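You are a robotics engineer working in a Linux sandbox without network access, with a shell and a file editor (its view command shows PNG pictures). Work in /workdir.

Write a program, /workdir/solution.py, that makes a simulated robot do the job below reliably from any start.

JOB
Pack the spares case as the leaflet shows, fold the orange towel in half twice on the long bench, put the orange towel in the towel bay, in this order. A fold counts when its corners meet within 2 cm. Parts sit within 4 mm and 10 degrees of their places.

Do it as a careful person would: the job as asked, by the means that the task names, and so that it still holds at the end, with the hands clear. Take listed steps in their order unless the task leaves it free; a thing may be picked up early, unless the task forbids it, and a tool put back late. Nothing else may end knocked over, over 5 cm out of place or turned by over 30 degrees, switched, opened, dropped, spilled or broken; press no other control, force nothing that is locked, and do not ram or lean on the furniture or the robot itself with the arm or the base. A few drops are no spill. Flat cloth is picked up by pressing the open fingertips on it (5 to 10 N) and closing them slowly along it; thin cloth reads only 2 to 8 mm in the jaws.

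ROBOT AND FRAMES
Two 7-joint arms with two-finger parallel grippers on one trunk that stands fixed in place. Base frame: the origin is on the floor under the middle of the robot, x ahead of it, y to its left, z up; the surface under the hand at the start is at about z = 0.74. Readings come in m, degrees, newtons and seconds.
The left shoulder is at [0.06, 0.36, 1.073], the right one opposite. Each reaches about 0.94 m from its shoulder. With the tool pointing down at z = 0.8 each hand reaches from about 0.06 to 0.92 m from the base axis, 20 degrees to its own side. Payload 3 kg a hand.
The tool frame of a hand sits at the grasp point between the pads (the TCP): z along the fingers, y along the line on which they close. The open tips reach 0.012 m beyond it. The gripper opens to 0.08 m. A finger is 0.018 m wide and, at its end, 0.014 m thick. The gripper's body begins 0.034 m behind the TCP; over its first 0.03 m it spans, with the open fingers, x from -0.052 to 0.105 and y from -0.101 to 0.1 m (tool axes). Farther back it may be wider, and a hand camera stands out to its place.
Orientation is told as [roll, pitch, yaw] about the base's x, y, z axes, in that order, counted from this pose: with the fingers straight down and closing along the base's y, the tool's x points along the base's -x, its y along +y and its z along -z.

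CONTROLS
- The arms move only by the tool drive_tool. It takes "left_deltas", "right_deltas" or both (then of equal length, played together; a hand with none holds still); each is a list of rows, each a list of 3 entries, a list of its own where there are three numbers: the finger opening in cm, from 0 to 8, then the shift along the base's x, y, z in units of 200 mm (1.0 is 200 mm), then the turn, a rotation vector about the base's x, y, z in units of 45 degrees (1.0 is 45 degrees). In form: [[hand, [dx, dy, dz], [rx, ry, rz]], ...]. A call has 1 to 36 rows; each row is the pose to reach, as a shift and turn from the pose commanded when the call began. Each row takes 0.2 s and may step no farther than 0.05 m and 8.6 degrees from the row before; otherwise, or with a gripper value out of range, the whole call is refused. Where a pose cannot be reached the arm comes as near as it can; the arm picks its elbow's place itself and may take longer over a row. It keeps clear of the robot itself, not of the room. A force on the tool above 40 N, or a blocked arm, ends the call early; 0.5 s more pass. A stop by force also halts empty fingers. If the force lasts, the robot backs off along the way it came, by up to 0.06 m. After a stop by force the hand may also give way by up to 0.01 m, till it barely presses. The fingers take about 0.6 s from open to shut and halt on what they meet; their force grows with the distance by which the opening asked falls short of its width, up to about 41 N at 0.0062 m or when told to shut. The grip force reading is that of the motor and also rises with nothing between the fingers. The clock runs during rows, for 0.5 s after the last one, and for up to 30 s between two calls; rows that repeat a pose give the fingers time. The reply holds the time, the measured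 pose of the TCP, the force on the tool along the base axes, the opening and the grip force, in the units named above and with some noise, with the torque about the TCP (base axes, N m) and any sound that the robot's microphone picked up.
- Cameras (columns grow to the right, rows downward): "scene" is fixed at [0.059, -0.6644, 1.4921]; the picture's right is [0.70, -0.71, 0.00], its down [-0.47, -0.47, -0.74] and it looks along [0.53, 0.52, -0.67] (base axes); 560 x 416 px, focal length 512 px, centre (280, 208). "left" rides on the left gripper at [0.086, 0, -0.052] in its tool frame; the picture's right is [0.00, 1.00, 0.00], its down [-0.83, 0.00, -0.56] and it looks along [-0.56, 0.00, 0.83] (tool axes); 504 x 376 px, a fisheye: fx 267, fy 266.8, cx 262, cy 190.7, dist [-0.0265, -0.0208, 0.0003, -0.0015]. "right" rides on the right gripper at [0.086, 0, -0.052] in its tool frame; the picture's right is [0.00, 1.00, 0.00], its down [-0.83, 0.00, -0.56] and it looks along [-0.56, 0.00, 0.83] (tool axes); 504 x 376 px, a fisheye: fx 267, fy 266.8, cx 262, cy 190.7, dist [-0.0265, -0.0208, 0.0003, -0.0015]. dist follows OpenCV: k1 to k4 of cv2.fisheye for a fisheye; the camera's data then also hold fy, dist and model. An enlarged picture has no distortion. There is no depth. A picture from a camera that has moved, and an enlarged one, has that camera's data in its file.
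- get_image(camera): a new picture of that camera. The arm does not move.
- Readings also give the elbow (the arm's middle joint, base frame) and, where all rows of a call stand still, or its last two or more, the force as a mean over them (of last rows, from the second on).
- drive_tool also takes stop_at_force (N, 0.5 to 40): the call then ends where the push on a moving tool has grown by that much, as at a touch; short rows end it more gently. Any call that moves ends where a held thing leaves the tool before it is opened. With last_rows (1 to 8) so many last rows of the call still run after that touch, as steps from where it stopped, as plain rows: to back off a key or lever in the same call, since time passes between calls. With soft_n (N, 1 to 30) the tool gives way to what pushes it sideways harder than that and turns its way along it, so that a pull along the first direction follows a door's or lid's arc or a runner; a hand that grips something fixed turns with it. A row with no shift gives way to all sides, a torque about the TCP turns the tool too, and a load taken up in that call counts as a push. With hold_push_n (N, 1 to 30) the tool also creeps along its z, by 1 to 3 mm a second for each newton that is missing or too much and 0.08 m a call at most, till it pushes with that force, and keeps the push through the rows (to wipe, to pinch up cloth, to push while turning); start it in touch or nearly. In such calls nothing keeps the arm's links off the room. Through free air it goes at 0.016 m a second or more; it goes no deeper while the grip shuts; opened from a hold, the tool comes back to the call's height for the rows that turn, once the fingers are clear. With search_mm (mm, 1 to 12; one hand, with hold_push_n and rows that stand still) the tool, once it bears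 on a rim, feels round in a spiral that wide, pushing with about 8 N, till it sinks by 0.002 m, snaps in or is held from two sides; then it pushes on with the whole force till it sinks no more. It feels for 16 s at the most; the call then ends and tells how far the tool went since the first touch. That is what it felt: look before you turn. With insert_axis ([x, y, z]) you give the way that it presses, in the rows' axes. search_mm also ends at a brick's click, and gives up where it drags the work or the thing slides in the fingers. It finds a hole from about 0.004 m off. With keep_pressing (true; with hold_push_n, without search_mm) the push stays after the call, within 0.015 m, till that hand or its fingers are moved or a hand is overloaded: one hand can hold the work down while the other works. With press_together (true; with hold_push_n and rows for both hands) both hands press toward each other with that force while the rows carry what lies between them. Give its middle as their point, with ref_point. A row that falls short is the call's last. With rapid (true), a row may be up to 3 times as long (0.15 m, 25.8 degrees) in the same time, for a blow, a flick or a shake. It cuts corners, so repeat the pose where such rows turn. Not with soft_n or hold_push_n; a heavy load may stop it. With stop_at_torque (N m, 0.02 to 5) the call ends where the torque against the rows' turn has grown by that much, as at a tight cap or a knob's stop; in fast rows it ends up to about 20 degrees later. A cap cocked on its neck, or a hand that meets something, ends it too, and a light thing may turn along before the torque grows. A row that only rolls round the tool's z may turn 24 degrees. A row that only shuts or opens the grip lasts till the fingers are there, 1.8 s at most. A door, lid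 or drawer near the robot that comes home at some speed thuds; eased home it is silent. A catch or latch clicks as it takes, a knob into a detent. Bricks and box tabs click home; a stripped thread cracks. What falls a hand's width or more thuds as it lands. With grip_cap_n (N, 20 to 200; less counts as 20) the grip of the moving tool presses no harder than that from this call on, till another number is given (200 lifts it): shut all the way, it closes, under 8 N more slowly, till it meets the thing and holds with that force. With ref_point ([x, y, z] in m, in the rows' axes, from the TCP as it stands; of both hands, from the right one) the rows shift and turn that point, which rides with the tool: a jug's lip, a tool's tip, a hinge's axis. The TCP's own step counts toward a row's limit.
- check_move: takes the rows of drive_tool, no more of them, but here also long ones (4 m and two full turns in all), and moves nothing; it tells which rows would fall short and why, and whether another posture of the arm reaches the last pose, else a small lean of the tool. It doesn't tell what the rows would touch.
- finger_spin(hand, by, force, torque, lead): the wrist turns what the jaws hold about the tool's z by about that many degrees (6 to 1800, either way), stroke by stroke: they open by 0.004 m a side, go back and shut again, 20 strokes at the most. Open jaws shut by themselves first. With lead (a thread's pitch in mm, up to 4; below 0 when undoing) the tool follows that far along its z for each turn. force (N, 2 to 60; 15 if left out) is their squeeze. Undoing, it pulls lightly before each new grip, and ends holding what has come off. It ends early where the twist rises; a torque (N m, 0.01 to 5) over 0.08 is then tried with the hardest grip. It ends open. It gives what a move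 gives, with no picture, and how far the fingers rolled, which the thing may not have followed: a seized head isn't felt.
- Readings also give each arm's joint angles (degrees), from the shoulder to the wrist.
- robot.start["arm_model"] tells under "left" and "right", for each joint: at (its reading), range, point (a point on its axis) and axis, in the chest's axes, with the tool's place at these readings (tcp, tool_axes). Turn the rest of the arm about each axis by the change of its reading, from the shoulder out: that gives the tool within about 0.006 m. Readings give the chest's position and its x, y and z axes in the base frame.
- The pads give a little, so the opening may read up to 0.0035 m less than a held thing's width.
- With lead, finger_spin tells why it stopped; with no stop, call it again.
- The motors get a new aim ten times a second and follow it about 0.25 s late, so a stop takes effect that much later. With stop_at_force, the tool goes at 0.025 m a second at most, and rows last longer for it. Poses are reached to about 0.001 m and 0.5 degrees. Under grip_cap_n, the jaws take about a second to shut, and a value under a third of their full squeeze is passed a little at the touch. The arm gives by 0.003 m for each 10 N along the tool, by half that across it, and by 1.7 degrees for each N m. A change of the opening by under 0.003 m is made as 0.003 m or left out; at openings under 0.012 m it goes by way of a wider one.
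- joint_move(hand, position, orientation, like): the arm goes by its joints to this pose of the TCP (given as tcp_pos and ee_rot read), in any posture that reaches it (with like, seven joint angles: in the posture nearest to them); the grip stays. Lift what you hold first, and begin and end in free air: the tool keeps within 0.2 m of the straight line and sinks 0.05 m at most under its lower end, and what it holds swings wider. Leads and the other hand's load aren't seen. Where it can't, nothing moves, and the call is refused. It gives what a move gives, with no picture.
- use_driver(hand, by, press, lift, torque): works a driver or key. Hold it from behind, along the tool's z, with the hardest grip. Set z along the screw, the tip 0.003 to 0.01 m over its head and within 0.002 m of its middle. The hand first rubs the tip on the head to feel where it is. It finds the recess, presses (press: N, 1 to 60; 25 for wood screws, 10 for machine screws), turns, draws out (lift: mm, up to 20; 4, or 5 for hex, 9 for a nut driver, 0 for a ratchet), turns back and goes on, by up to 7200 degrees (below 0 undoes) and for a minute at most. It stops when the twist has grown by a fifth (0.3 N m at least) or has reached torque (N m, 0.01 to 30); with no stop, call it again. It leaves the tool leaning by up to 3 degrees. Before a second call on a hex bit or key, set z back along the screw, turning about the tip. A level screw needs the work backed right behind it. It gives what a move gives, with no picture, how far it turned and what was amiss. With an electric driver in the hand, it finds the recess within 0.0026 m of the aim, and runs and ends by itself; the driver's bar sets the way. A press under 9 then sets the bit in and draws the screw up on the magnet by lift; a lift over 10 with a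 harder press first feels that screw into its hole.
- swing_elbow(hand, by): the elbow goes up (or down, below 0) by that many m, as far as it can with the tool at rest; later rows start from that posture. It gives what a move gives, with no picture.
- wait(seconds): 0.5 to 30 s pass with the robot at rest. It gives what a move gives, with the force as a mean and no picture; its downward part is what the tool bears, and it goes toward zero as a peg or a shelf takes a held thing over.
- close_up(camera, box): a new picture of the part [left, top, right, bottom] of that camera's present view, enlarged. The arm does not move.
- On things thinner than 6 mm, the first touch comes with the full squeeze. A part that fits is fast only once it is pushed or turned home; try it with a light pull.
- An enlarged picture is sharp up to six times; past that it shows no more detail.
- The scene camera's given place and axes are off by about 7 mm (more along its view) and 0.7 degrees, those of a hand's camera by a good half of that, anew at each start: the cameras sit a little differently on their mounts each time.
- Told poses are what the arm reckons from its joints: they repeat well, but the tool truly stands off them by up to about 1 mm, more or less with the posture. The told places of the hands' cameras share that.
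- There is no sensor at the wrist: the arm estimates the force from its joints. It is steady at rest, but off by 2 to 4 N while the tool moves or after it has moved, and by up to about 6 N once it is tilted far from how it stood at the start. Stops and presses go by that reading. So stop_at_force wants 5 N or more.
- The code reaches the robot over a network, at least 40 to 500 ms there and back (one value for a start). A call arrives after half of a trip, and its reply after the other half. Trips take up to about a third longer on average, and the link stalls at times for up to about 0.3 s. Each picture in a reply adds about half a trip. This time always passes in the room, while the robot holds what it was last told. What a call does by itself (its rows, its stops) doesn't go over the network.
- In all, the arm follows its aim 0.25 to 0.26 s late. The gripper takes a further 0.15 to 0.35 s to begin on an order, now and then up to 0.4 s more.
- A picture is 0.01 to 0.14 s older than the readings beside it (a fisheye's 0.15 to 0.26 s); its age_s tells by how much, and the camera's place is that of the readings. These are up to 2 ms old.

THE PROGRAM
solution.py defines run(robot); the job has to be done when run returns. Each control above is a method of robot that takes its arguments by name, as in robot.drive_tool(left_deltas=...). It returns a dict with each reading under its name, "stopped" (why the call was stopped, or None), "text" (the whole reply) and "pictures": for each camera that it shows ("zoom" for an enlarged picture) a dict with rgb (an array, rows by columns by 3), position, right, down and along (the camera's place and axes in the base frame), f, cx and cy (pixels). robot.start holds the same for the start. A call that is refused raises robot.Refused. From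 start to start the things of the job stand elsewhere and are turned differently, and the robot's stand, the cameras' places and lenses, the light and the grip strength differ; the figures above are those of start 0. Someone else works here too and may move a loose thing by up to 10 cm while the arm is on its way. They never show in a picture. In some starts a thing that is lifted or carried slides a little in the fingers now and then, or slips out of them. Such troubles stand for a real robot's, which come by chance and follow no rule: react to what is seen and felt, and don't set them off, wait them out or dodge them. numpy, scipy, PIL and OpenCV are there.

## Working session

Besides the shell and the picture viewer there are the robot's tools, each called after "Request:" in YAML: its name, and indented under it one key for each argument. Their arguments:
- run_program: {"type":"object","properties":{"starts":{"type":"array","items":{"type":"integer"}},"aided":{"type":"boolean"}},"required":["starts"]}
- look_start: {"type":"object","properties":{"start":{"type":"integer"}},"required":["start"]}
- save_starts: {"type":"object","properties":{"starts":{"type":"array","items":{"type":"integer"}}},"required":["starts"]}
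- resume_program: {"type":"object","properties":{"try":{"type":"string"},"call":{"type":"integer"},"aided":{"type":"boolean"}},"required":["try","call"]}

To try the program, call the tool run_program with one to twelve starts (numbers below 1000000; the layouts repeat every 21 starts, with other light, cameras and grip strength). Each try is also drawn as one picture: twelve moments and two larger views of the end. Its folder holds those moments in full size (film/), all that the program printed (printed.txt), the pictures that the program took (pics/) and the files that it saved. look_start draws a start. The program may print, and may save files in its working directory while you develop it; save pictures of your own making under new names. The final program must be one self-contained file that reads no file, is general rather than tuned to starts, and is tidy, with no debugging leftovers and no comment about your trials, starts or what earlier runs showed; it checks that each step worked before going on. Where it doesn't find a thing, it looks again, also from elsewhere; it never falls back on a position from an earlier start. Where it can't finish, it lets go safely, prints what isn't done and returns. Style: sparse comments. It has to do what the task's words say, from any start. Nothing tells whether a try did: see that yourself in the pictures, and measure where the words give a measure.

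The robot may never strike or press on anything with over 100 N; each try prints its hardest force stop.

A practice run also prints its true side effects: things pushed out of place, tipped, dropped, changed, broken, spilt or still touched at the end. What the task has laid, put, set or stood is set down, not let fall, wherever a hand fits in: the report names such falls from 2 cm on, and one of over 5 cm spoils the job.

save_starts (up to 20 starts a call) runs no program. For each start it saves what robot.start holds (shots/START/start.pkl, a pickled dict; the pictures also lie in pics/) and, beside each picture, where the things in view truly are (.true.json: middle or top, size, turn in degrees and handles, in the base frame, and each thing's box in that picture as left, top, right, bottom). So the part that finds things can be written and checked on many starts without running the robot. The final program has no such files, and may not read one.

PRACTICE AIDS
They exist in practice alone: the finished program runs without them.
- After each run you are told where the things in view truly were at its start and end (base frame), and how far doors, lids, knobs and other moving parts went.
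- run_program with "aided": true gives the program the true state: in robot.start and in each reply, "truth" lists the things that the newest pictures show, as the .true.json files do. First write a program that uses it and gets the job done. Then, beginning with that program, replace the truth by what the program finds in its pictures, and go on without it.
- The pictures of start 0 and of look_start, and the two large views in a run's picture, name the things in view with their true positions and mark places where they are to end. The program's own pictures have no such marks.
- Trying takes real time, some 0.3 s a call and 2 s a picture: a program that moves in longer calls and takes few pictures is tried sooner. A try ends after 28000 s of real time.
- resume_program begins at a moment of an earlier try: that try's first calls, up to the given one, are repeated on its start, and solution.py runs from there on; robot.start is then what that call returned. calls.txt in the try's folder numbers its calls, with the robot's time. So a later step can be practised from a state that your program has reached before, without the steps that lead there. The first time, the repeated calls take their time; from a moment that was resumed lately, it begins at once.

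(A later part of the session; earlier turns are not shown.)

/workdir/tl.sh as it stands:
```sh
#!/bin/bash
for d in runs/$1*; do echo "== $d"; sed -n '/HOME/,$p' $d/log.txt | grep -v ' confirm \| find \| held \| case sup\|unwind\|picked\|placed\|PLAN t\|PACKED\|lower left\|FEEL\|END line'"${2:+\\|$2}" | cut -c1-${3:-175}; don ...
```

```bash
cd /workdir && for s in 2 5 6 7; do ./tl.sh 103_start$s 'lay to\|FLAT sil\|spread_by_edge True'; done
```

```text
== runs/103_start2
[254] HOME (array([ 0.54, -0.22,  0.74]), np.float64(90.06038268846157))
[260] LOOK 1 t=571 [ 0.622 -0.19 ] sides [136 168 125 221] stray 53 TRUE d [ 66  72 101 135 166 188] z [ 3 11 34  9]
[260]   spread_by_edge False
[264]   lift True [('r', [0.694, -0.242], 0.0101)]
[267]   spread_by_tip None
[273] LOOK 1 t=608 [ 0.551 -0.209] sides [290 333 105 280] stray 28 TRUE d [140 153 243 265 271 376] z [3 3 3 3]
[281]   lift True [('l', [0.545, -0.089], 0.0042), ('r', [0.693, -0.267], 0.0042)]
[292] LOOK 1 t=661 [ 0.574 -0.224] sides [277 276 281 273] stray 5 TRUE d [267 273 276 278 383 391] z [5 4 3 3]
[292]   plan cost 0.83 way 11 end 104
[292]   ARC ['l', 'r'] camera v 0 pitch -22 roll 33
[296]   lift True [('l', [0.439, -0.139], 0.0044), ('r', [0.482, -0.352], 0.0044)]
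[306] LOOK 2 t=694 [ 0.64  -0.205] sides [132 284 144 289] stray 12 TRUE d [ 14  17 265 276 278 289] z [10  3  3 15]
[310]   STRIP est [[12, -10], [12, 11]] gap 15.5 TRUE [[11, -9], [13, 11]] A moved [[0, -1], [-4, -12]] err [[-2, 2], [-1, 0], [0, 1], [0, 2]]
[310]   ARC ['r'] camera v -1 pitch 0 roll 38
[311]     ph approach A [0, 0] B [0, 0] | tcp->B' [-16, 70] A' [-29, 59] z [3, 15, 10, 3] g 60.1 tcp z 30 
[312]     ph turn_over A [-6, 2] B [-6, 1] | tcp->B' [-27, 66] A' [-34, 39] z [3, 16, 22, 4] g 16.9 tcp z 18 stopped in row 14 (right hand)
[313]     ph turn_over A [-6, 2] B [-5, 1] | tcp->B' [-26, 65] A' [-33, 29] z [3, 16, 29, 3] g 10.4 tcp z 19 stopped in row 7 (right hand):
[314]     ph turn_over A [-6, 2] B [-5, 1] | tcp->B' [-28, 65] A' [-34, 28] z [3, 16, 29, 3] g 10.1 tcp z 18 
[315]     ph lift A [-1, 2] B [-1, 0] | tcp->B' [-22, 66] A' [-38, 24] z [3, 16, 57, 29] g 9.4 tcp z 40 
[315]   lift True [('r', [0.666, -0.319], 0.0094)]
[316]     ph turn_over A [0, 2] B [-1, 1] | tcp->B' [21, 68] A' [-14, 38] z [3, 16, 52, 70] g 9.4 tcp z 45 
[317]     ph _to2 A [0, 2] B [0, 1] | tcp->B' [18, 70] A' [9, 59] z [3, 12, 22, 27] g 50.2 tcp z 54 
[318]     ph turn_over A [0, 2] B [0, 1] | tcp->B' [18, 70] A' [9, 60] z [3, 11, 16, 22] g 50.2 tcp z 124 
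[324] LOOK 4 t=731 [ 0.623 -0.138] sides [135 134 143 145] stray 6 TRUE d [ 4 11 13 14 15 16] z [16 22  3 11]
[326]   STACK est [[11, -9], [4, 2], [-4, -8]] gap 15.5 15.5 TRUE [[12, -10], [4, 1], [-5, -9]] gap 16.5 A'-aim [-5, 2] A moved [1, 0]
[326] FOLDED t=735
[336]   lift True [('r', [0.644, -0.146], 0.0164)]
[346] LOOK 4 t=782 [ 0.708 -0.548] sides [134 132 150 138] stray 12 TRUE d [ 1 16 17 17 18 21] z [20 26  8 18]
[346]   in_bay True
[348]   STACK est [[10, -12], [3, 5], [-8, -6]] gap 19.4 19.4 TRUE [[7, -17], [-1, -1], [-13, -11]] gap 20.6
[348]   spread_by_edge False
[352]   lift True [('r', [0.733, -0.534], 0.0099)]
[355]   spread_by_tip None
[355]   put_away False
[361] LOOK 1 t=821 [ 0.462 -0.234] sides [144 147 133 195] stray 16 TRUE d [ 28  67  72  92  98 165] z [3 3 3 3]
[361]   spread_by_edge False
[366]   lift True [('l', [0.536, -0.218], 0.0062)]
[369]   spread_by_tip None
[376] LOOK 1 t=866 [ 0.493 -0.134] sides [114 249 159 305] stray 53 TRUE d [ 80 102 114 178 194 292] z [5 3 3 3]
[376]   spread_by_edge False
[381]   lift True [('l', [0.382, -0.066], 0.0047)]
[384]   spread_by_tip None
[391] LOOK 1 t=913 [ 0.492 -0.12 ] sides [218 118 217 126] stray 24 TRUE d [ 32  89 116 149 199 206] z [ 3  3  9 26]
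[391]   spread_by_edge False
[396]   lift True [('l', [0.4, -0.1], 0.0026)]
[399]   spread_by_tip None
[407] LOOK 1 t=960 [ 0.509 -0.089] sides [262 230 239 200] stray 43 TRUE d [123 137 154 212 256 346] z [ 5 15  2  3]
[407]   spread_by_edge False
[415]   lift False [('l', [0.653, -0.083], 0.0421)]
[415]   spread_by_tip None
[422] LOOK 1 t=1004 [ 0.512 -0.09 ] sides [247 236 242 217] stray 35 TRUE d [131 140 155 212 257 349] z [5 8 2 3]
[422]   spread_by_edge False
[427]   lift True [('l', [0.374, -0.085], 0.0042)]
[431]   spread_by_tip None
[438] LOOK 1 t=1056 [ 0.527 -0.128] sides [237 130 258 305] stray 34 TRUE d [ 35 187 190 233 268 327] z [6 3 8 3]
[444]   lift True [('l', [0.544, -0.03], 0.0044), ('r', [0.631, -0.236], 0.0044)]
[450] END towel TRUE d [ 39 227 257 261 265 388] z [ 4  3 14  3] t 1100.3 real 1284.632886171341 rss 320852 started 03:44
== runs/103_start5
[204] HOME (array([ 0.54 , -0.112,  0.74 ]), np.float64(89.95679558430703))
[210] LOOK 1 t=423 [ 0.661 -0.111] sides [156 189 163 134] stray 25 TRUE d [ 63  71 101 141 170 201] z [ 3 19 34  8]
[210]   spread_by_edge False
[214]   lift True [('r', [0.729, -0.164], 0.0056)]
[217]   spread_by_tip None
[223] LOOK 1 t=461 [ 0.533 -0.119] sides [189 335 161 290] stray 72 TRUE d [ 82 155 172 230 243 360] z [3 3 3 3]
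[230]   lift True [('l', [0.586, -0.072], 0.0043), ('r', [0.67, -0.179], 0.005)]
[241] LOOK 1 t=512 [ 0.558 -0.093] sides [271 209 285 268] stray 56 TRUE d [187 201 216 272 273 340] z [13  4  3  4]
[247]   lift True [('l', [0.655, -0.021], 0.0066), ('r', [0.665, -0.181], 0.0043)]
[248]   SHORT move_both [('left', 'row 15: the arm would meet the other arm; short by 0.006 m and 0.0 degrees')]
[249]   SHORT move_both [('left', 'row 1: the arm would meet the other arm; short by 0.019 m and 0.0 degrees')]
[260] LOOK 1 t=576 [ 0.546 -0.074] sides [281 287 263 248] stray 29 TRUE d [205 226 270 272 300 377] z [14  3  3 15]
[267]   lift True [('l', [0.652, -0.047], 0.004), ('r', [0.657, -0.183], 0.0043)]
[278] LOOK 1 t=624 [ 0.561 -0.101] sides [277 183 282 253] stray 40 TRUE d [201 214 256 271 327 335] z [14  4 10  4]
[284]   lift True [('l', [0.627, 0.014], 0.004), ('r', [0.662, -0.184], 0.004)]
[296] LOOK 1 t=672 [ 0.571 -0.102] sides [278 277 281 272] stray 6 TRUE d [266 272 274 275 380 388] z [14  5  3  8]
[296]   plan cost 0.83 way 0 end 92
[296]   ARC ['l', 'r'] camera v 0 pitch -22 roll 33
[302]   lift True [('l', [0.457, 0.009], 0.0043), ('r', [0.455, -0.207], 0.0043)]
[312] LOOK 2 t=708 [ 0.64  -0.093] sides [133 286 140 292] stray 16 TRUE d [ 16  17 261 276 276 291] z [ 8  3  3 13]
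[316]   STRIP est [[15, -5], [15, 8]] gap 16.2 TRUE [[15, -5], [15, 8]] A moved [[-1, 1], [-2, -10]] err [[-1, 1], [-1, 2], [1, 2], [0, 1]]
[316]   ARC ['r'] camera v -1 pitch 0 roll 38
[317]     ph approach A [0, 0] B [0, 0] | tcp->B' [-15, 66] A' [-30, 58] z [3, 13, 8, 3] g 60.1 tcp z 31 
[318]     ph turn_over A [-4, 0] B [-4, 0] | tcp->B' [-30, 57] A' [-36, 42] z [3, 13, 12, 3] g 9.2 tcp z 18 
[319]     ph lift A [-2, 0] B [-2, 0] | tcp->B' [-32, 54] A' [-39, 36] z [3, 13, 36, 25] g 8.3 tcp z 39 
[319]   lift True [('r', [0.642, -0.212], 0.0083)]
[320]     ph turn_over A [-2, 0] B [-2, 0] | tcp->B' [22, 59] A' [-37, 49] z [3, 13, 53, 33] g 6.9 tcp z 44 
[321]     ph _to2 A [-2, 0] B [-1, 1] | tcp->B' [18, 63] A' [11, 59] z [3, 11, 29, 30] g 50.2 tcp z 54 
[322]     ph turn_over A [-2, 0] B [-1, 1] | tcp->B' [22, 65] A' [11, 59] z [3, 8, 21, 24] g 50.2 tcp z 124 
[328] LOOK 4 t=738 [ 0.637 -0.024] sides [134 140 138 149] stray 8 TRUE d [ 4  6 12 13 14 17] z [21 24  3  8]
[330]   STACK est [[12, -4], [12, 0], [2, -2]] gap 12.9 12.9 TRUE [[16, -4], [14, 0], [3, -5]] gap 16.8 A'-aim [-3, 1] A moved [-1, -2]
[330] FOLDED t=742
[341]   lift True [('r', [0.655, -0.038], 0.0175)]
[351] LOOK 4 t=790 [ 0.464 -0.495] sides [146  96 139 134] stray 15 TRUE d [ 5  8 10 11 16 17] z [25 27  8 13]
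[351]   in_bay True
[353]   STACK est [[8, -2], [8, 5], [-2, 0]] gap 11.3 11.3 TRUE [[15, -8], [15, -3], [5, -7]] gap 16.6
[353]   spread_by_edge False
[357]   lift True [('r', [0.477, -0.52], 0.0043)]
[360]   spread_by_tip None
[360]   put_away False
[366] LOOK 1 t=832 [ 0.512 -0.099] sides [238 268 153 227] stray 45 TRUE d [104 121 188 198 221 296] z [10 13 10  3]
[373]   lift True [('l', [0.512, 0.002], 0.0053), ('r', [0.632, -0.142], 0.004)]
[385] LOOK 1 t=884 [ 0.57  -0.101] sides [279 276 279 278] stray 5 TRUE d [274 276 276 278 390 391] z [8 3 3 5]
[385]   plan cost 0.87 way 180 end 89
[385]   ARC ['l', 'r'] camera v 0 pitch 0 roll 33
[389]   lift True [('l', [0.688, 0.009], 0.004), ('r', [0.689, -0.21], 0.005)]
[399] LOOK 2 t=915 [ 0.501 -0.095] sides [284 124 282 144] stray 5 TRUE d [  7  20 259 264 278 283] z [7 3 3 8]
[403]   STRIP est [[5, 1], [21, 4]] gap 4.7 TRUE [[5, 5], [19, 5]] A moved [[0, -5], [0, -3]] err [[1, 4], [0, -1], [2, -1], [0, 0]]
[403]   ARC ['l'] camera v -1 pitch 0 roll 38
[405]     ph approach A [0, 0] B [0, 0] | tcp->B' [-9, 65] A' [-27, 60] z [3, 7, 8, 3] g 60.1 tcp z 30 
[406]     ph turn_over A [-6, 0] B [-6, 0] | tcp->B' [-31, 68] A' [-36, 34] z [3, 7, 26, 3] g 7.6 tcp z 18 
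[407]     ph lift A [-1, 0] B [-1, -1] | tcp->B' [-30, 68] A' [-36, 36] z [3, 7, 46, 26] g 6.9 tcp z 36 
[407]   lift True [('l', [0.496, -0.213], 0.0069)]
[408]     ph turn_over A [0, 0] B [0, 0] | tcp->B' [25, 74] A' [-29, 51] z [3, 7, 43, 43] g 6.3 tcp z 44 
[409]     ph _to2 A [0, 1] B [0, 0] | tcp->B' [25, 70] A' [10, 60] z [3, 8, 16, 29] g 50.5 tcp z 55 
[410]     ph turn_over A [0, 1] B [0, 0] | tcp->B' [23, 72] A' [10, 61] z [3, 7, 12, 24] g 50.5 tcp z 124 
[417] LOOK 4 t=957 [ 0.497 -0.02 ] sides [147 155 133 137] stray 10 TRUE d [ 3  6  6 12 17 18] z [ 7  3 24 12]
[419]   STACK est [[12, 10], [0, 3], [-2, -1]] gap 18.1 18.1 TRUE [[5, 4], [12, 14], [-1, 3]] gap 18.4 A'-aim [-4, 3] A moved [-1, -3]
[419] FOLDED t=960
[432]   lift True [('r', [0.476, -0.037], 0.0155)]
[442] LOOK 4 t=1016 [ 0.467 -0.506] sides [138 128 143 137] stray 10 TRUE d [ 2  9 11 19 19 20] z [12  8 28 18]
[442]   in_bay True
[444]   STACK est [[12, 1], [-4, 1], [-6, 1]] gap 18.0 18.0 TRUE [[-4, 7], [-5, 9], [-19, -6]] gap 20.0
[444]   spread_by_edge False
[448]   lift True [('r', [0.51, -0.496], 0.0116)]
[451]   spread_by_tip None
[451]   put_away False
[457] LOOK 1 t=1050 [ 0.468 -0.152] sides [147 161 109 196] stray 14 TRUE d [  7  15  18 108 114 125] z [ 8  4 43 17]
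[457]   spread_by_edge False
[462]   lift True [('l', [0.548, -0.138], 0.004)]
[465]   spread_by_tip None
[472] LOOK 1 t=1095 [ 0.531 -0.091] sides [ 77 276 210 337] stray 108 TRUE d [ 70  94 140 249 255 324] z [ 6  3 15  9]
[473] END towel TRUE d [ 70  94 140 249 255 324] z [ 6  3 15  9] t 1102.3 real 1434.3424756526947 rss 320844 started 03:43
== runs/103_start6
[202] HOME (array([ 0.54 , -0.088,  0.74 ]), np.float64(90.08716880086627))
[208] LOOK 1 t=436 [ 0.661 -0.108] sides [178 178 172 176] stray 44 TRUE d [ 54  95 103 142 154 161] z [ 3 11 24 23]
[208]   spread_by_edge False
[213]   lift True [('l', [0.634, -0.039], 0.0081)]
[216]   spread_by_tip None
[223] LOOK 1 t=476 [ 0.53  -0.078] sides [163 299 150 304] stray 77 TRUE d [ 47 151 156 194 274 321] z [8 3 4 9]
[229]   lift True [('l', [0.499, -0.004], 0.0042), ('r', [0.617, -0.147], 0.0051)]
[241] LOOK 1 t=527 [ 0.61 -0.07] sides [241 243  31 323] stray 55 TRUE d [114 175 194 226 226 263] z [ 3  4 29  6]
[241]   spread_by_edge False
[246]   lift True [('l', [0.582, -0.156], 0.003)]
[249]   spread_by_tip None
[256] LOOK 1 t=572 [ 0.515 -0.047] sides [261 206  64 220] stray 28 TRUE d [ 31  71 102 161 161 175] z [10  3  3 14]
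[256]   spread_by_edge False
[261]   lift True [('l', [0.576, -0.125], 0.0039)]
[264]   spread_by_tip None
[271] LOOK 1 t=615 [ 0.508 -0.036] sides [133 237 124 192] stray 21 TRUE d [ 20  46  66 189 193 215] z [12 28  4  3]
[271]   spread_by_edge False
[276]   lift True [('l', [0.406, -0.062], 0.0066)]
[279]   spread_by_tip None
[287] LOOK 1 t=660 [ 0.523 -0.071] sides [323 196 294 175] stray 77 TRUE d [140 155 167 211 271 366] z [7 3 3 7]
[296]   lift False [('l', [0.577, 0.006], 0.0396), ('r', [0.67, -0.103], 0.0399)]
[303] LOOK 1 t=698 [ 0.537 -0.067] sides [327 209 256 170] stray 63 TRUE d [148 153 160 215 274 368] z [9 3 3 4]
[310]   lift True [('l', [0.595, 0.013], 0.0048), ('r', [0.681, -0.098], 0.0045)]
[322] LOOK 1 t=753 [ 0.555 -0.071] sides [282 279 275 270] stray 5 TRUE d [270 271 278 278 387 388] z [7 3 3 6]
[322]   plan cost 0.83 way 0 end 89
[322]   ARC ['l', 'r'] camera v 0 pitch -22 roll 33
[327]   lift True [('l', [0.44, 0.037], 0.0075), ('r', [0.441, -0.181], 0.0048)]
[337] LOOK 2 t=788 [ 0.625 -0.068] sides [137 279 141 282] stray 10 TRUE d [  8  16 265 271 279 285] z [10 16  3  4]
[341]   STRIP est [[9, -2], [15, 8]] gap 10.9 TRUE [[6, 6], [14, 7]] A moved [[6, -12], [-2, -6]] err [[-4, 8], [-2, 1], [1, 2], [-1, 1]]
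[341]   ARC ['r'] camera v -1 pitch -11 roll 38
[342]     ph approach A [0, 0] B [0, 0] | tcp->B' [-12, 66] A' [-27, 60] z [4, 10, 16, 3] g 60.0 tcp z 30 
[343]     ph turn_over A [-2, 0] B [-2, -1] | tcp->B' [-28, 51] A' [-33, 36] z [4, 10, 25, 3] g 9.9 tcp z 19 
[344]     ph lift A [3, -1] B [3, -1] | tcp->B' [-31, 50] A' [-32, 38] z [4, 10, 44, 26] g 9.0 tcp z 42 
[344]   lift True [('r', [0.626, -0.184], 0.009)]
[345]     ph turn_over A [3, -1] B [3, -1] | tcp->B' [-20, 58] A' [-30, 51] z [4, 11, 56, 42] g 7.8 tcp z 44 
[346]     ph _to2 A [3, -1] B [3, -1] | tcp->B' [25, 60] A' [11, 57] z [4, 11, 26, 32] g 49.8 tcp z 54 
[347]     ph turn_over A [3, -1] B [3, -1] | tcp->B' [26, 63] A' [13, 58] z [4, 10, 20, 27] g 49.8 tcp z 124 
[353] LOOK 4 t=819 [0.625 0.004] sides [137 132 143 144] stray 7 TRUE d [ 4  8 10 10 14 15] z [10 20 27  4]
[355]   STACK est [[28, -2], [23, 0], [15, -6]] gap 28.0 28.0 TRUE [[6, 6], [4, 9], [-9, 4]] gap 15.1 A'-aim [-3, 0] A moved [7, -9]
[355]   spread_by_edge False
[360]   lift True [('l', [0.655, 0.021], 0.0042)]
[363]   spread_by_tip None
[363] FOLD FAILED t=855
[370] LOOK 1 t=867 [ 0.539 -0.073] sides [316 150 306 183] stray 45 TRUE d [144 153 177 257 270 366] z [5 4 5 3]
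[377]   lift True [('l', [0.579, -0.004], 0.0042), ('r', [0.678, -0.095], 0.0045)]
[389] LOOK 1 t=919 [ 0.557 -0.07 ] sides [263 283 277 242] stray 30 TRUE d [201 275 276 278 345 380] z [8 5 6 3]
[395]   lift True [('l', [0.448, 0.039], 0.0042), ('r', [0.484, -0.194], 0.0042)]
[406] LOOK 1 t=962 [ 0.541 -0.086] sides [276 278 278 277] stray 5 TRUE d [270 274 276 277 383 392] z [8 4 5 3]
[406]   plan cost 0.83 way 179 end 90
[406]   ARC ['l', 'r'] camera v -0 pitch 0 roll 33
[411]   lift True [('l', [0.656, 0.019], 0.0048), ('r', [0.657, -0.197], 0.0048)]
[421] LOOK 2 t=999 [ 0.473 -0.083] sides [135 285 135 278] stray 9 TRUE d [ 10  13 266 272 276 282] z [ 9  4  7 16]
[425]   STRIP est [[6, -12], [14, 1]] gap 13.7 TRUE [[6, -12], [10, 3]] A moved [[2, -4], [-4, -6]] err [[0, -1], [0, -1], [4, -4], [0, -2]]
[425]   ARC ['l'] camera v -1 pitch 0 roll 38
[427]     ph approach A [0, 0] B [0, 0] | tcp->B' [-15, 65] A' [-25, 62] z [7, 16, 9, 4] g 59.7 tcp z 30 
[428]     ph turn_over A [-7, 1] B [-7, 1] | tcp->B' [-34, 54] A' [-37, 42] z [7, 16, 18, 3] g 11.1 tcp z 18 
[429]     ph lift A [1, 0] B [1, 0] | tcp->B' [-36, 52] A' [-43, 37] z [7, 16, 41, 27] g 9.9 tcp z 38 
[429]   lift True [('l', [0.469, -0.198], 0.0099)]
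[430]     ph turn_over A [2, 2] B [2, 2] | tcp->B' [13, 63] A' [-46, 41] z [6, 14, 54, 49] g 9.3 tcp z 44 
[431]     ph _to2 A [2, 2] B [2, 3] | tcp->B' [22, 60] A' [8, 63] z [6, 12, 32, 30] g 50.4 tcp z 54 
[432]     ph turn_over A [2, 2] B [2, 3] | tcp->B' [27, 63] A' [9, 64] z [5, 11, 18, 23] g 50.4 tcp z 124 
[439] LOOK 4 t=1042 [ 0.472 -0.008] sides [141 147 133 139] stray 5 TRUE d [ 6  9 11 13 17 18] z [18 23  5 11]
[441]   STACK est [[6, -12], [10, -4], [-7, 1]] gap 18.2 18.2 TRUE [[6, -11], [8, -5], [-10, -4]] gap 18.0 A'-aim [-7, 6] A moved [2, 3]
[441] FOLDED t=1045
[451]   lift True [('r', [0.45, -0.024], 0.0174)]
[461] LOOK 4 t=1092 [ 0.8   -0.455] sides [129 141 130 155] stray 8 TRUE d [ 5  7  8  8 10 14] z [21 26 10 15]
[461]   in_bay True
[463]   STACK est [[0, -9], [0, -1], [-11, 3]] gap 17.0 17.0 TRUE [[1, -7], [6, -5], [-8, -2]] gap 14.3
[463]   spread_by_edge False
[465] END towel TRUE d [ 5  7  7 10 12 16] z [18 23  8 13] t 1102.2 real 1340.8585753440857 rss 320936 started 03:43
== runs/103_start7
[302] HOME (array([ 0.54, -0.04,  0.74]), np.float64(89.92291728352461))
[308] LOOK 1 t=632 [ 0.65  -0.016] sides [192 162 225 165] stray 40 TRUE d [100 103 152 161 250 252] z [ 3 15 12  3]
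[308]   spread_by_edge False
[312]   lift True [('r', [0.749, -0.054], 0.0048)]
[315]   spread_by_tip None
[321] LOOK 1 t=668 [ 0.553 -0.03 ] sides [147 314 166 255] stray 67 TRUE d [ 42 159 178 179 199 309] z [22  6  3  7]
[328]   lift True [('l', [0.579, 0.037], 0.0044), ('r', [0.662, -0.101], 0.0044)]
[339] LOOK 1 t=718 [ 0.537 -0.019] sides [279 278 276 260] stray 8 TRUE d [265 269 271 274 381 382] z [3 6 3 5]
[339]   plan cost 0.83 way 3 end 94
[339]   ARC ['l', 'r'] camera v 0 pitch 0 roll 33
[343]   lift True [('l', [0.417, 0.083], 0.0048), ('r', [0.428, -0.13], 0.0044)]
[353] LOOK 2 t=748 [ 0.603 -0.013] sides [129 284 142 273] stray 5 TRUE d [  8   9 264 269 272 277] z [ 3  7 16 10]
[357]   STRIP est [[4, -6], [7, 2]] gap 16.1 TRUE [[4, -7], [8, 4]] A moved [[3, -3], [-5, -7]] err [[-1, 1], [-1, 1], [-1, -1], [0, 1]]
[357]   ARC ['l'] camera v -1 pitch -11 roll 38
[359]     ph approach A [0, 0] B [0, 0] | tcp->B' [-19, 62] A' [-27, 59] z [3, 10, 16, 7] g 59.5 tcp z 30 
[360]     ph turn_over A [1, 1] B [1, 0] | tcp->B' [-21, 54] A' [-30, 44] z [3, 10, 32, 13] g 10.2 tcp z 19 
[361]     ph lift A [3, 0] B [4, 0] | tcp->B' [-15, 59] A' [-30, 43] z [3, 9, 52, 43] g 8.8 tcp z 40 
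[361]   lift True [('l', [0.613, -0.123], 0.0088)]
[362]     ph turn_over A [4, 0] B [4, 0] | tcp->B' [-1, 64] A' [-25, 53] z [3, 10, 45, 51] g 8.2 tcp z 44 
[363]     ph _to2 A [4, 0] B [4, 0] | tcp->B' [25, 56] A' [10, 60] z [3, 10, 27, 22] g 50.3 tcp z 54 
[364]     ph turn_over A [4, 0] B [4, 0] | tcp->B' [27, 58] A' [9, 61] z [3, 10, 20, 20] g 50.3 tcp z 124 
[372] LOOK 4 t=793 [0.599 0.059] sides [137 134 137 145] stray 5 TRUE d [ 2  6  8 16 19 21] z [ 3 20 20 10]
[374]   STACK est [[6, -8], [6, 1], [-9, 1]] gap 17.7 17.7 TRUE [[4, -7], [2, -6], [-16, -2]] gap 20.9 A'-aim [-6, 2] A moved [5, 0]
[374] FOLDED t=797
[385]   lift True [('r', [0.623, 0.048], 0.018)]
[395] LOOK 4 t=849 [ 0.642 -0.458] sides [143 150 105 143] stray 12 TRUE d [ 5 12 16 17 20 20] z [ 8 25 23 14]
[395]   in_bay True
[397]   STACK est [[2, -6], [3, 1], [-13, 3]] gap 17.7 18.0 TRUE [[7, -18], [12, -16], [-5, -16]] gap 20.1
[397]   spread_by_edge False
[401]   lift True [('r', [0.671, -0.475], 0.0126)]
[404]   spread_by_tip None
[404]   put_away False
[410] LOOK 1 t=889 [ 0.473 -0.032] sides [157 208 135 151] stray 24 TRUE d [  2  18  18 100 101 119] z [ 3 40 36 17]
[410]   spread_by_edge False
[415]   lift True [('l', [0.553, -0.079], 0.0034)]
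[418]   spread_by_tip None
[425] LOOK 1 t=936 [ 0.578 -0.027] sides [356  76 290 191] stray 38 TRUE d [ 98 137 149 234 265 362] z [29 15  3  3]
[425]   spread_by_edge False
[430]   lift True [('l', [0.421, -0.031], 0.0068)]
[433]   spread_by_tip None
[440] LOOK 1 t=975 [ 0.534 -0.059] sides [315 123 279 155] stray 43 TRUE d [ 96 105 152 196 248 347] z [19 26  3  3]
[440]   spread_by_edge False
[445]   lift True [('l', [0.659, -0.045], 0.0044)]
[448]   spread_by_tip None
[455] LOOK 1 t=1020 [ 0.542 -0.054] sides [325  61 223 168] stray 38 TRUE d [ 16  91  94 192 199 277] z [ 3 20 15 14]
[455]   spread_by_edge False
[460]   lift True [('l', [0.658, -0.013], 0.0037)]
[463]   spread_by_tip None
[470] LOOK 1 t=1063 [ 0.553 -0.052] sides [ 69 225 289 308] stray 45 TRUE d [ 90 150 239 251 263 299] z [23  3 19  3]
[478]   lift True [('l', [0.675, 0.051], 0.0054), ('r', [0.563, -0.149], 0.0044)]
[481] END towel TRUE d [190 265 274 279 341 367] z [5 2 1 3] t 1101.4 real 1289.7229397296906 rss 321880 started 03:43
```

```bash
cd /workdir && sed -n '/\[227\]/,/HOME/p' runs/103_start16/log.txt | grep -v 'confirm\|unwind\|case sup' | cut -c1-170 | grep -i 'stopper\|TROUBLE\|SHORT' ; cat src/50_planning.py
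```

```text
[227]   SHORT move_both [('left', "row 7: the arm would meet the robot's body; short by 0.016 m and 4.0 degrees")]
[227] TROUBLE in pick : a move was cut short (out of reach)
[228] SEARCH valve stopper
[234]   find valve stopper valve stopper c[0.2664 0.0289 0.7552] tilt 89.7 sc 0.88 con 0.66 m 0.68 odds -0.05 sup 0.83 | err [-0.6 -0.1  0.2] ttilt 90
[234] PLAN t=544 valve stopper left cost 0.40 hold [-3.  0. 32.] pitch -40 w 29.2 bench [0.253 0.019 0.759] [ 0.622 -0.018  0.772]
[242]   held valve stopper c[ 0.6198 -0.0207  0.7615] tilt 0.3 sup 0.00 | err [ 0.8 -0.7  1.5] ttilt 1 shift(tool) [0.  0.3 0.5] swing 0.1 con 0.57
[246]   placed valve stopper c[ 0.6199 -0.0202  0.7551] tilt 0.4 sup 0.00 | err [ 0.9 -0.2  0.1] ttilt 0
[246] PLAN t=576 valve stopper right cost 0.01 hold [ 0.  0. 30.] pitch 0 w 29.2 case [ 0.62 -0.02  0.77] [ 0.656 -0.532  0.775]
[253] TROUBLE in place : a move was cut short (stopped in row 10 (right hand): the held thing left the tool; the commanded pose is now the measured one)
[255] SEARCH valve stopper
[261]   find valve stopper valve stopper c[ 0.7649 -0.2719  0.7533] tilt 77.2 sc 0.45 con 0.46 m 0.18 odds -0.05 sup 0.34 | err [ 4.9 -0.9 -0.7] ttilt 76
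[261] PLAN none valve stopper c[ 0.7649 -0.2719  0.7533] tilt 77.2 sc 0.45 con 0.46 m 0.18 odds -0.05 sup 0.34 | err [ 4.9 -0.9 -0.7] ttilt 76
[261] SEARCH valve stopper
[267]   find valve stopper valve stopper c[ 0.7602 -0.2722  0.7543] tilt 80.2 sc 0.76 con 0.62 m 0.49 odds -0.05 sup 0.71 | err [ 0.2 -1.2  0.3] ttilt 76
[267] PLAN none valve stopper c[ 0.7602 -0.2722  0.7543] tilt 80.2 sc 0.76 con 0.62 m 0.49 odds -0.05 sup 0.71 | err [ 0.2 -1.2  0.3] ttilt 76
[267] TROUBLE in pack : there is no room to take the valve stopper
[300] INSPECTED ['valve stopper'] t=705
[300] PLAN none valve stopper c[ 0.7602 -0.2722  0.7543] tilt 80.2 sc 0.76 con 0.62 m 0.49 odds -0.05 sup 0.71 | err [ 0.2 -1.2  0.3] ttilt 76
[300] TROUBLE in pack : there is no room to take the valve stopper
[307] INSPECTED ['valve stopper'] t=723
# ---------------------------------------------------------------- planning how to move a part

def hand_skin():
    """Points on the shut gripper, and the way each of them goes as it opens."""
    points, ways = [], []
    for k, (low, high) in enumerate(hand_boxes(0)):
        spacing = 0.006 if k < 4 else 0.011 if k in (4, 6, 7, 8) else 0.02
        grid = np.array(list(itertools.product(*[np.linspace(a, b, int((b - a) / spacing) + 2) for a, b in zip(low, high)])))
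        grid = grid[(grid == high).any(1) | (grid == low)[:, :2].any(1)]
        points.append(grid)
        ways.append(np.tile([0, 0.5 * np.sign(low[1] + high[1]) * (k < 4), 0], (len(grid), 1)))
    return np.float32(np.concatenate(points)), np.float32(np.concatenate(ways))


class Terrain:
    """The height of all that is on the bench but one part, with a narrow and with a wide margin round it."""
    CELL, CORNER, SIZE = 0.001, np.array([0.0, -1.0]), (1800, 1300)
    SKIN, WAYS = hand_skin()

    def __init__(self, site, without):
        height = np.full(self.SIZE, BENCH, np.float32)

        def paint(points):
            cells = np.int32((points[:, :2] - self.CORNER) / self.CELL)
            cv2.fillConvexPoly(height, cv2.convexHull(cells), float(points[:, 2].max()))

        paint(site.board.corners(BOARD_TOP))
        paint(site.case.corners(RIM))
        paint(site.case.world(box_corners([-0.094, -0.171, FOAM], [0.094, -0.011, FOAM])))
        paint(site.case.world(box_corners([-0.093, -0.006, FLOOR], [0.093, 0.171, FLOOR])))
        pieces = [part.world(shape.rings[i:i + 2].reshape(-1, 3)) for shape, part in site.parts.items()
                  if shape is not without for i in range(len(shape.materials))]
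        part = site.parts[without]
        if len(site.towel):
            on_top = norm((site.towel - part.centre)[:, :2]).min() < 0.03
            pieces.append(site.towel * [1, 1, 0] + (part.bottom() - 0.008 if on_top else BENCH + 0.06) * UP)
        if site.leaflet:
            pieces += [site.leaflet.world(box_corners([-0.225, -0.11 + 0.134 * t, 0], [0.225, 0.11, BENCH + 0.03 + 0.265 * t]))
                       for t in np.linspace(0, 1, 10)]
        for piece in sorted(pieces, key=lambda piece: piece[:, 2].max()):
            paint(piece)
        self.heights = np.dstack([cv2.dilate(height, cv2.getStructuringElement(cv2.MORPH_ELLIPSE, (size, size)))
                                  for size in (3, 11)])

    def headroom(self, points):
        cells = np.int32((points[..., :2] - np.float32(self.CORNER)) / self.CELL)
        under = self.heights[cells[..., 1].clip(0, self.SIZE[0] - 1), cells[..., 0].clip(0, self.SIZE[1] - 1)]
        return (points[..., 2:] - under).min(-2)

    def clearance(self, p, R, openings):
        """For stacks of poses: how far the hand could sink, with the narrow and with the wide margin."""
        points = self.SKIN + np.float32(openings).reshape(-1, 1, 1) * self.WAYS
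        return self.headroom(points @ np.float32(R).transpose(0, 2, 1) + np.float32(p)[:, None])

    def cost(self, hand, p, R, openings, lenient=False):
        """For stacks of poses that the hand comes down to: a cost, infinite where it cannot."""
        load = np.maximum(strain(hand, p, R, 0.202), strain(hand, p * [1, 1, 0] + SAFE * UP, R, 0.202))
        cost = np.where((load < 0.85 + 0.1 * lenient) & (R[:, 2, 2] < -0.3), np.maximum(load - 0.45, 0) ** 2 * 3, np.inf)
        for chunk in np.array_split(np.nonzero(cost < np.inf)[0], len(p) // 500 + 1):
            narrow, wide = self.clearance(p[chunk], R[chunk], openings[chunk]).T
            cost[chunk] += np.where(narrow > 0.0015 - 0.003 * lenient, 0.3 * ramp(wide, 0.003, 0)
                                    + 0.25 * ramp(narrow, 0.006, 0.0015) + ramp(narrow, 0.0015, -0.0015), np.inf)
        return cost


class Holds:
    """Ways to hold a shape: poses of the tool in its frame, the widths there and all over, and a cost for each."""

    def __init__(self, p, R, width, girth, cost):
        self.p, self.R, self.width, self.girth, self.cost = p, R, width, girth, cost

    def __getitem__(self, which):
        return Holds(self.p[which], self.R[which], self.width[which], self.girth[which], self.cost[which])

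    def clear_in(self, shape, postures):
        """The holds that keep the hand off the bench while the shape rests on it in one of some postures."""
        corners = np.concatenate([box_corners(*box) for box in hand_boxes(0.03)])
        lowest = [self.p @ axes[2] + (axes[2] @ self.R @ corners.T).min(1) + shape.depth(axes) for axes in postures]
        return self[np.max(lowest, axis=0) > 0.0015]

    def poses(self, centres, axes):
        """The tool's poses for each hold (rows) with the part in each of some poses."""
        return centres + np.einsum("mij,nj->nmi", axes, self.p), axes @ self.R[:, None]

    def costs(self, hand, terrain, centres, axes, play, lenient=False):
        p, R = self.poses(centres, axes)
        openings = np.repeat(self.girth + 2 * play, len(axes))
        return terrain.cost(hand, p.reshape(-1, 3), R.reshape(-1, 3, 3), openings, lenient).reshape(p.shape[:2])


def find_holds(shape, pitches, asides, short=0.0):
    """The holds at some angles to the shape's axis, with the TCP on the axis or some way back from it.

    The fingertips may fall a little short of the axis.
    """
    yaw, pitch, level, aside = np.array(list(itertools.product(
        [0] if shape.round else [0, 90], pitches, np.arange(0.008, shape.height + 0.009, 0.002) - shape.height / 2, asides))).T
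    R = np.array([tool(*angles) for angles in zip(yaw, pitch)])
    p = level[:, None] * UP - aside[:, None] * unit(R[..., 2] * [1, 1, 0])
    widths = 2 * (shape.widths[0] + shape.widths[1] * (yaw[:, None] > 0))
    girth = widths.max(1)
    x, _, z = np.moveaxis((shape.levels[:, None] * UP - p[:, None]) @ R, -1, 0)
    depth = np.min([0.009 - np.abs(x), TIP + short - z, z + 0.008], axis=0)
    width = (widths * (depth > -0.001)).max(1)
    touch = ramp(depth, 0.0005, 0.005) * (widths > width[:, None] - (0.009 if shape.soft else 0.0012))
    grip = np.minimum(touch.sum(1) * shape.height / len(shape.levels), 0.009)
    lever = np.abs(touch @ shape.levels) / (touch.sum(1) + 1e-6) * np.abs(np.sin(np.radians(pitch)))
    clear = hand_gaps(p, R, 0.08, shape.skin)[:, 4:].min(1) > 0.005
    grip = grip * clear * (width > 0.008) * (width > (0.9 if shape.soft else 0.5) * girth)
    slant = np.abs(pitch) * (np.abs(pitches).min() == 0)
    cost = 0.6 * (1 - grip / grip.max()) + 4 * lever + 8 * aside + 0.008 * slant + 0.3 * (yaw > 0)
    holds = Holds(p, R, width, girth, cost + 0.3 * (width < 0.75 * widths.max(1)))
    return holds[grip > (0.5 if shape.soft else 0.25) * grip.max()]


def end_holds(shape):
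    """The holds on a lying shape's two ends."""
    downs = [[1.0, 0, 0]] if shape.round else [[0, 1.0, 0], [0, -1.0, 0]]
    options = list(itertools.product(downs, (UP, -UP), (0, 0.004, 0.008), (0, -0.004, 0.004)))
    R = np.array([np.c_[np.cross(across, down), across, down] for down, across, _, _ in options])
    p = np.array([axes @ [aside, 0, -back] for axes, (_, _, back, aside) in zip(R, options)])
    width = np.full(len(p), shape.height)
    return Holds(p, R, width, width, 30 * norm(p))


def turns(shape):
    """The turns about its axis that leave a shape as it is."""
    return np.array([spin(yaw) for yaw in range(0, 360, 15 if shape.round else 180)])


def levelled(part):
    """The part with its y axis level, if it is round."""
    if not part.shape.round:
        return part.axes
    y = unit(np.cross(UP, part.axis)) if 3 < part.tilt() < 177 else unit(np.cross(part.axis, [1, 0, 0]))
    return np.c_[np.cross(y, part.axis), y, part.axis]


class Goals:
    """Poses in which a part may be let go, with a cost for each."""

    def __init__(self, centres, axes, cost, in_case):
        self.centres, self.axes = np.repeat(centres, len(axes), axis=0), np.tile(axes, (len(centres), 1, 1))
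        self.cost, self.in_case, self.play = np.repeat(cost, len(axes)), in_case, 0.003 if in_case else 0.007

    def costs(self, hand, terrain, holds, lenient=False):
        return self.cost + holds.costs(hand, terrain, self.centres, self.axes, self.play, lenient)


def pocket_goals(site, shape):
    """In the pocket, or a little short of its floor where the fingers have no room."""
    seat, short = site.seat(shape), np.array([0, 0.003, 0.006, 0.008])
    return Goals(seat.centre + short[:, None] * UP, seat.axes @ turns(shape), 30 * short, True)


def bench_goals(site, shape, postures):
    """On free spots of the bench that the right hand reaches well."""
    spots = site.spots(0.02)
    others = np.concatenate([site.towel] + [part.skin() for other, part in site.parts.items() if other is not shape])
    room = np.minimum(site.room(spots), norm(spots[:, None, :2] - others[::3, :2]).min(1))
    load = strain("right", spots + 0.04 * UP, np.tile(tool(45), (len(spots), 1, 1)))
    cost = 8 * np.maximum(0.075 - room, 0) + np.maximum(load - 0.4, 0) + 0.2 * norm(spots - at(site.board.centre, BENCH))
    chosen = []
    for i in np.argsort(cost):
        if room[i] > 0.035 and len(chosen) < 8 and all(norm(spots[i] - spots[k]) > 0.06 for k in chosen):
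            chosen.append(i)
    axes = np.array([spin(yaw) @ R for yaw in range(0, 360, 20) for R in postures])
    return Goals(spots[chosen] + shape.depth(axes[0]) * UP, axes, cost[chosen], False)


class Move:
    """A hand, its hold on a part, its pose and the jaws' play at the pick, and where the part is to go."""

    def __init__(self, cost, hand, hold, pose, play, goals, goal):
        self.cost, self.hand, self.hold, self.pose, self.goals, self.goal = cost, hand, hold, pose, goals, goal
        self.width, self.girth, self.opening = hold.width[0], hold.girth[0], hold.girth[0] + 2 * play


def best_move(hand, terrain, part, holds, goals, shunned, lenient):
    """The cheapest way for a hand to take a part to one of some goals, or None."""
    axes = levelled(part) @ turns(part.shape)
    p, R = holds.poses(part.centre, axes)
    play = 0.0025 if lenient else PLAY
    picks = holds.cost[:, None] + holds.costs(hand, terrain, part.centre, axes, play, lenient) + 0.4 * np.abs(R[..., 2, 1])
    for other in shunned:
        picks += 0.5 * (norm(p - other[0]) < 0.008) * (norm(R - other[1]).max(-1) < 0.4)
    best = None
    for i in np.argsort(picks.min(1))[:60]:
        if not picks[i].min() + goals.cost.min() < (best.cost if best else np.inf):
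            break
        q, S = (stack[0] for stack in holds[[i]].poses(goals.centres, goals.axes))
        total = (picks[i][:, None] + goals.costs(hand, terrain, holds[[i]])
                 + 0.0005 * angle(R[i, :, None, :, 0], S[:, :, 0]))
        j, k = np.unravel_index(total.argmin(), total.shape)
        if total[j, k] < (best.cost if best else np.inf):
            best = Move(total[j, k], hand, holds[[i]], (p[i, j], R[i, j]), play, goals, (q[k], S[k]))
    return best


def plan_move(site, terrain, part, shunned):
    """Into the pocket if one move does it; else to the bench: upright, lying ready for that, or just with more room."""
    shape, tilt = part.shape, part.tilt()
    standing, inverted = [np.eye(3)], [lean(180)]
    lying = [lean(side) @ spin(0 if shape.round else 90) for side in (90, -90)]

    def holds_for(postures, pitches, asides):
        return find_holds(shape, pitches, asides).clear_in(shape, postures)

    def staged(postures, next_holds):
        goals, ready = bench_goals(site, shape, postures), next_holds.clear_in(shape, postures)
        ready = ready[np.argsort(ready.cost)[:16]]
        goals.cost += np.min([ready.costs(hand, terrain, goals.centres, goals.axes, PLAY) for hand in SIDE], axis=(0, 1))
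        return goals

    def options():
        if tilt < 50:
            yield 0, ["right"], holds_for(standing, (0, 12, -12, 24, -24, 35), [0]), pocket_goals(site, shape)
            yield 1, SIDE, holds_for(standing, (0, 15, -15, 30, -30, 45), [0]), bench_goals(site, shape, standing)
            return
        righting = holds_for(standing, (55, 62, 70, -35, -40), np.arange(0, 0.0115, 0.0016))
        if tilt < 125:
            yield 0, SIDE, righting, bench_goals(site, shape, standing)
        pitches = (90, -90, 75, -75, 105, -105) if tilt < 125 else (145, 140, -125, -120)
        laying, goals = holds_for(lying, pitches, np.arange(0, 0.009, 0.002)), staged(lying, righting)
        yield 1.5, SIDE, laying, goals
        yield 2, SIDE, end_holds(shape), goals
        if tilt > 125:
            yield 3, SIDE, holds_for(inverted, (180, 165, -165, 150, -150), [0]), staged(inverted, laying)

    def last_resorts():
        """A part that has fallen into a corner is taken by as much of it as the fingertips reach."""
        pitches = np.outer([1, -1], tilt + np.array([0, -15, 15, -30, 30])).ravel()
        holds = find_holds(shape, pitches, np.arange(0, 0.0165, 0.002), 0.4 * shape.radius)
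        postures = standing if tilt < 40 else lying if tilt < 140 else inverted
        yield 0, SIDE, holds.clear_in(shape, postures), bench_goals(site, shape, postures)
        if 40 <= tilt < 140:
            yield 0.5, SIDE, end_holds(shape), bench_goals(site, shape, lying)

    def choose(choices, lenient):
        best, least = None, np.inf
        for penalty, hands, holds, goals in choices:
            for move in filter(None, [best_move(hand, terrain, part, holds, goals, shunned, lenient) for hand in hands]):
                if move.cost + penalty < least:
                    best, least = move, move.cost + penalty
            if least < 1.25:
                break
        return best

    return choose(options(), False) or (None if site.seated(part) else choose(last_resorts(), True))
```

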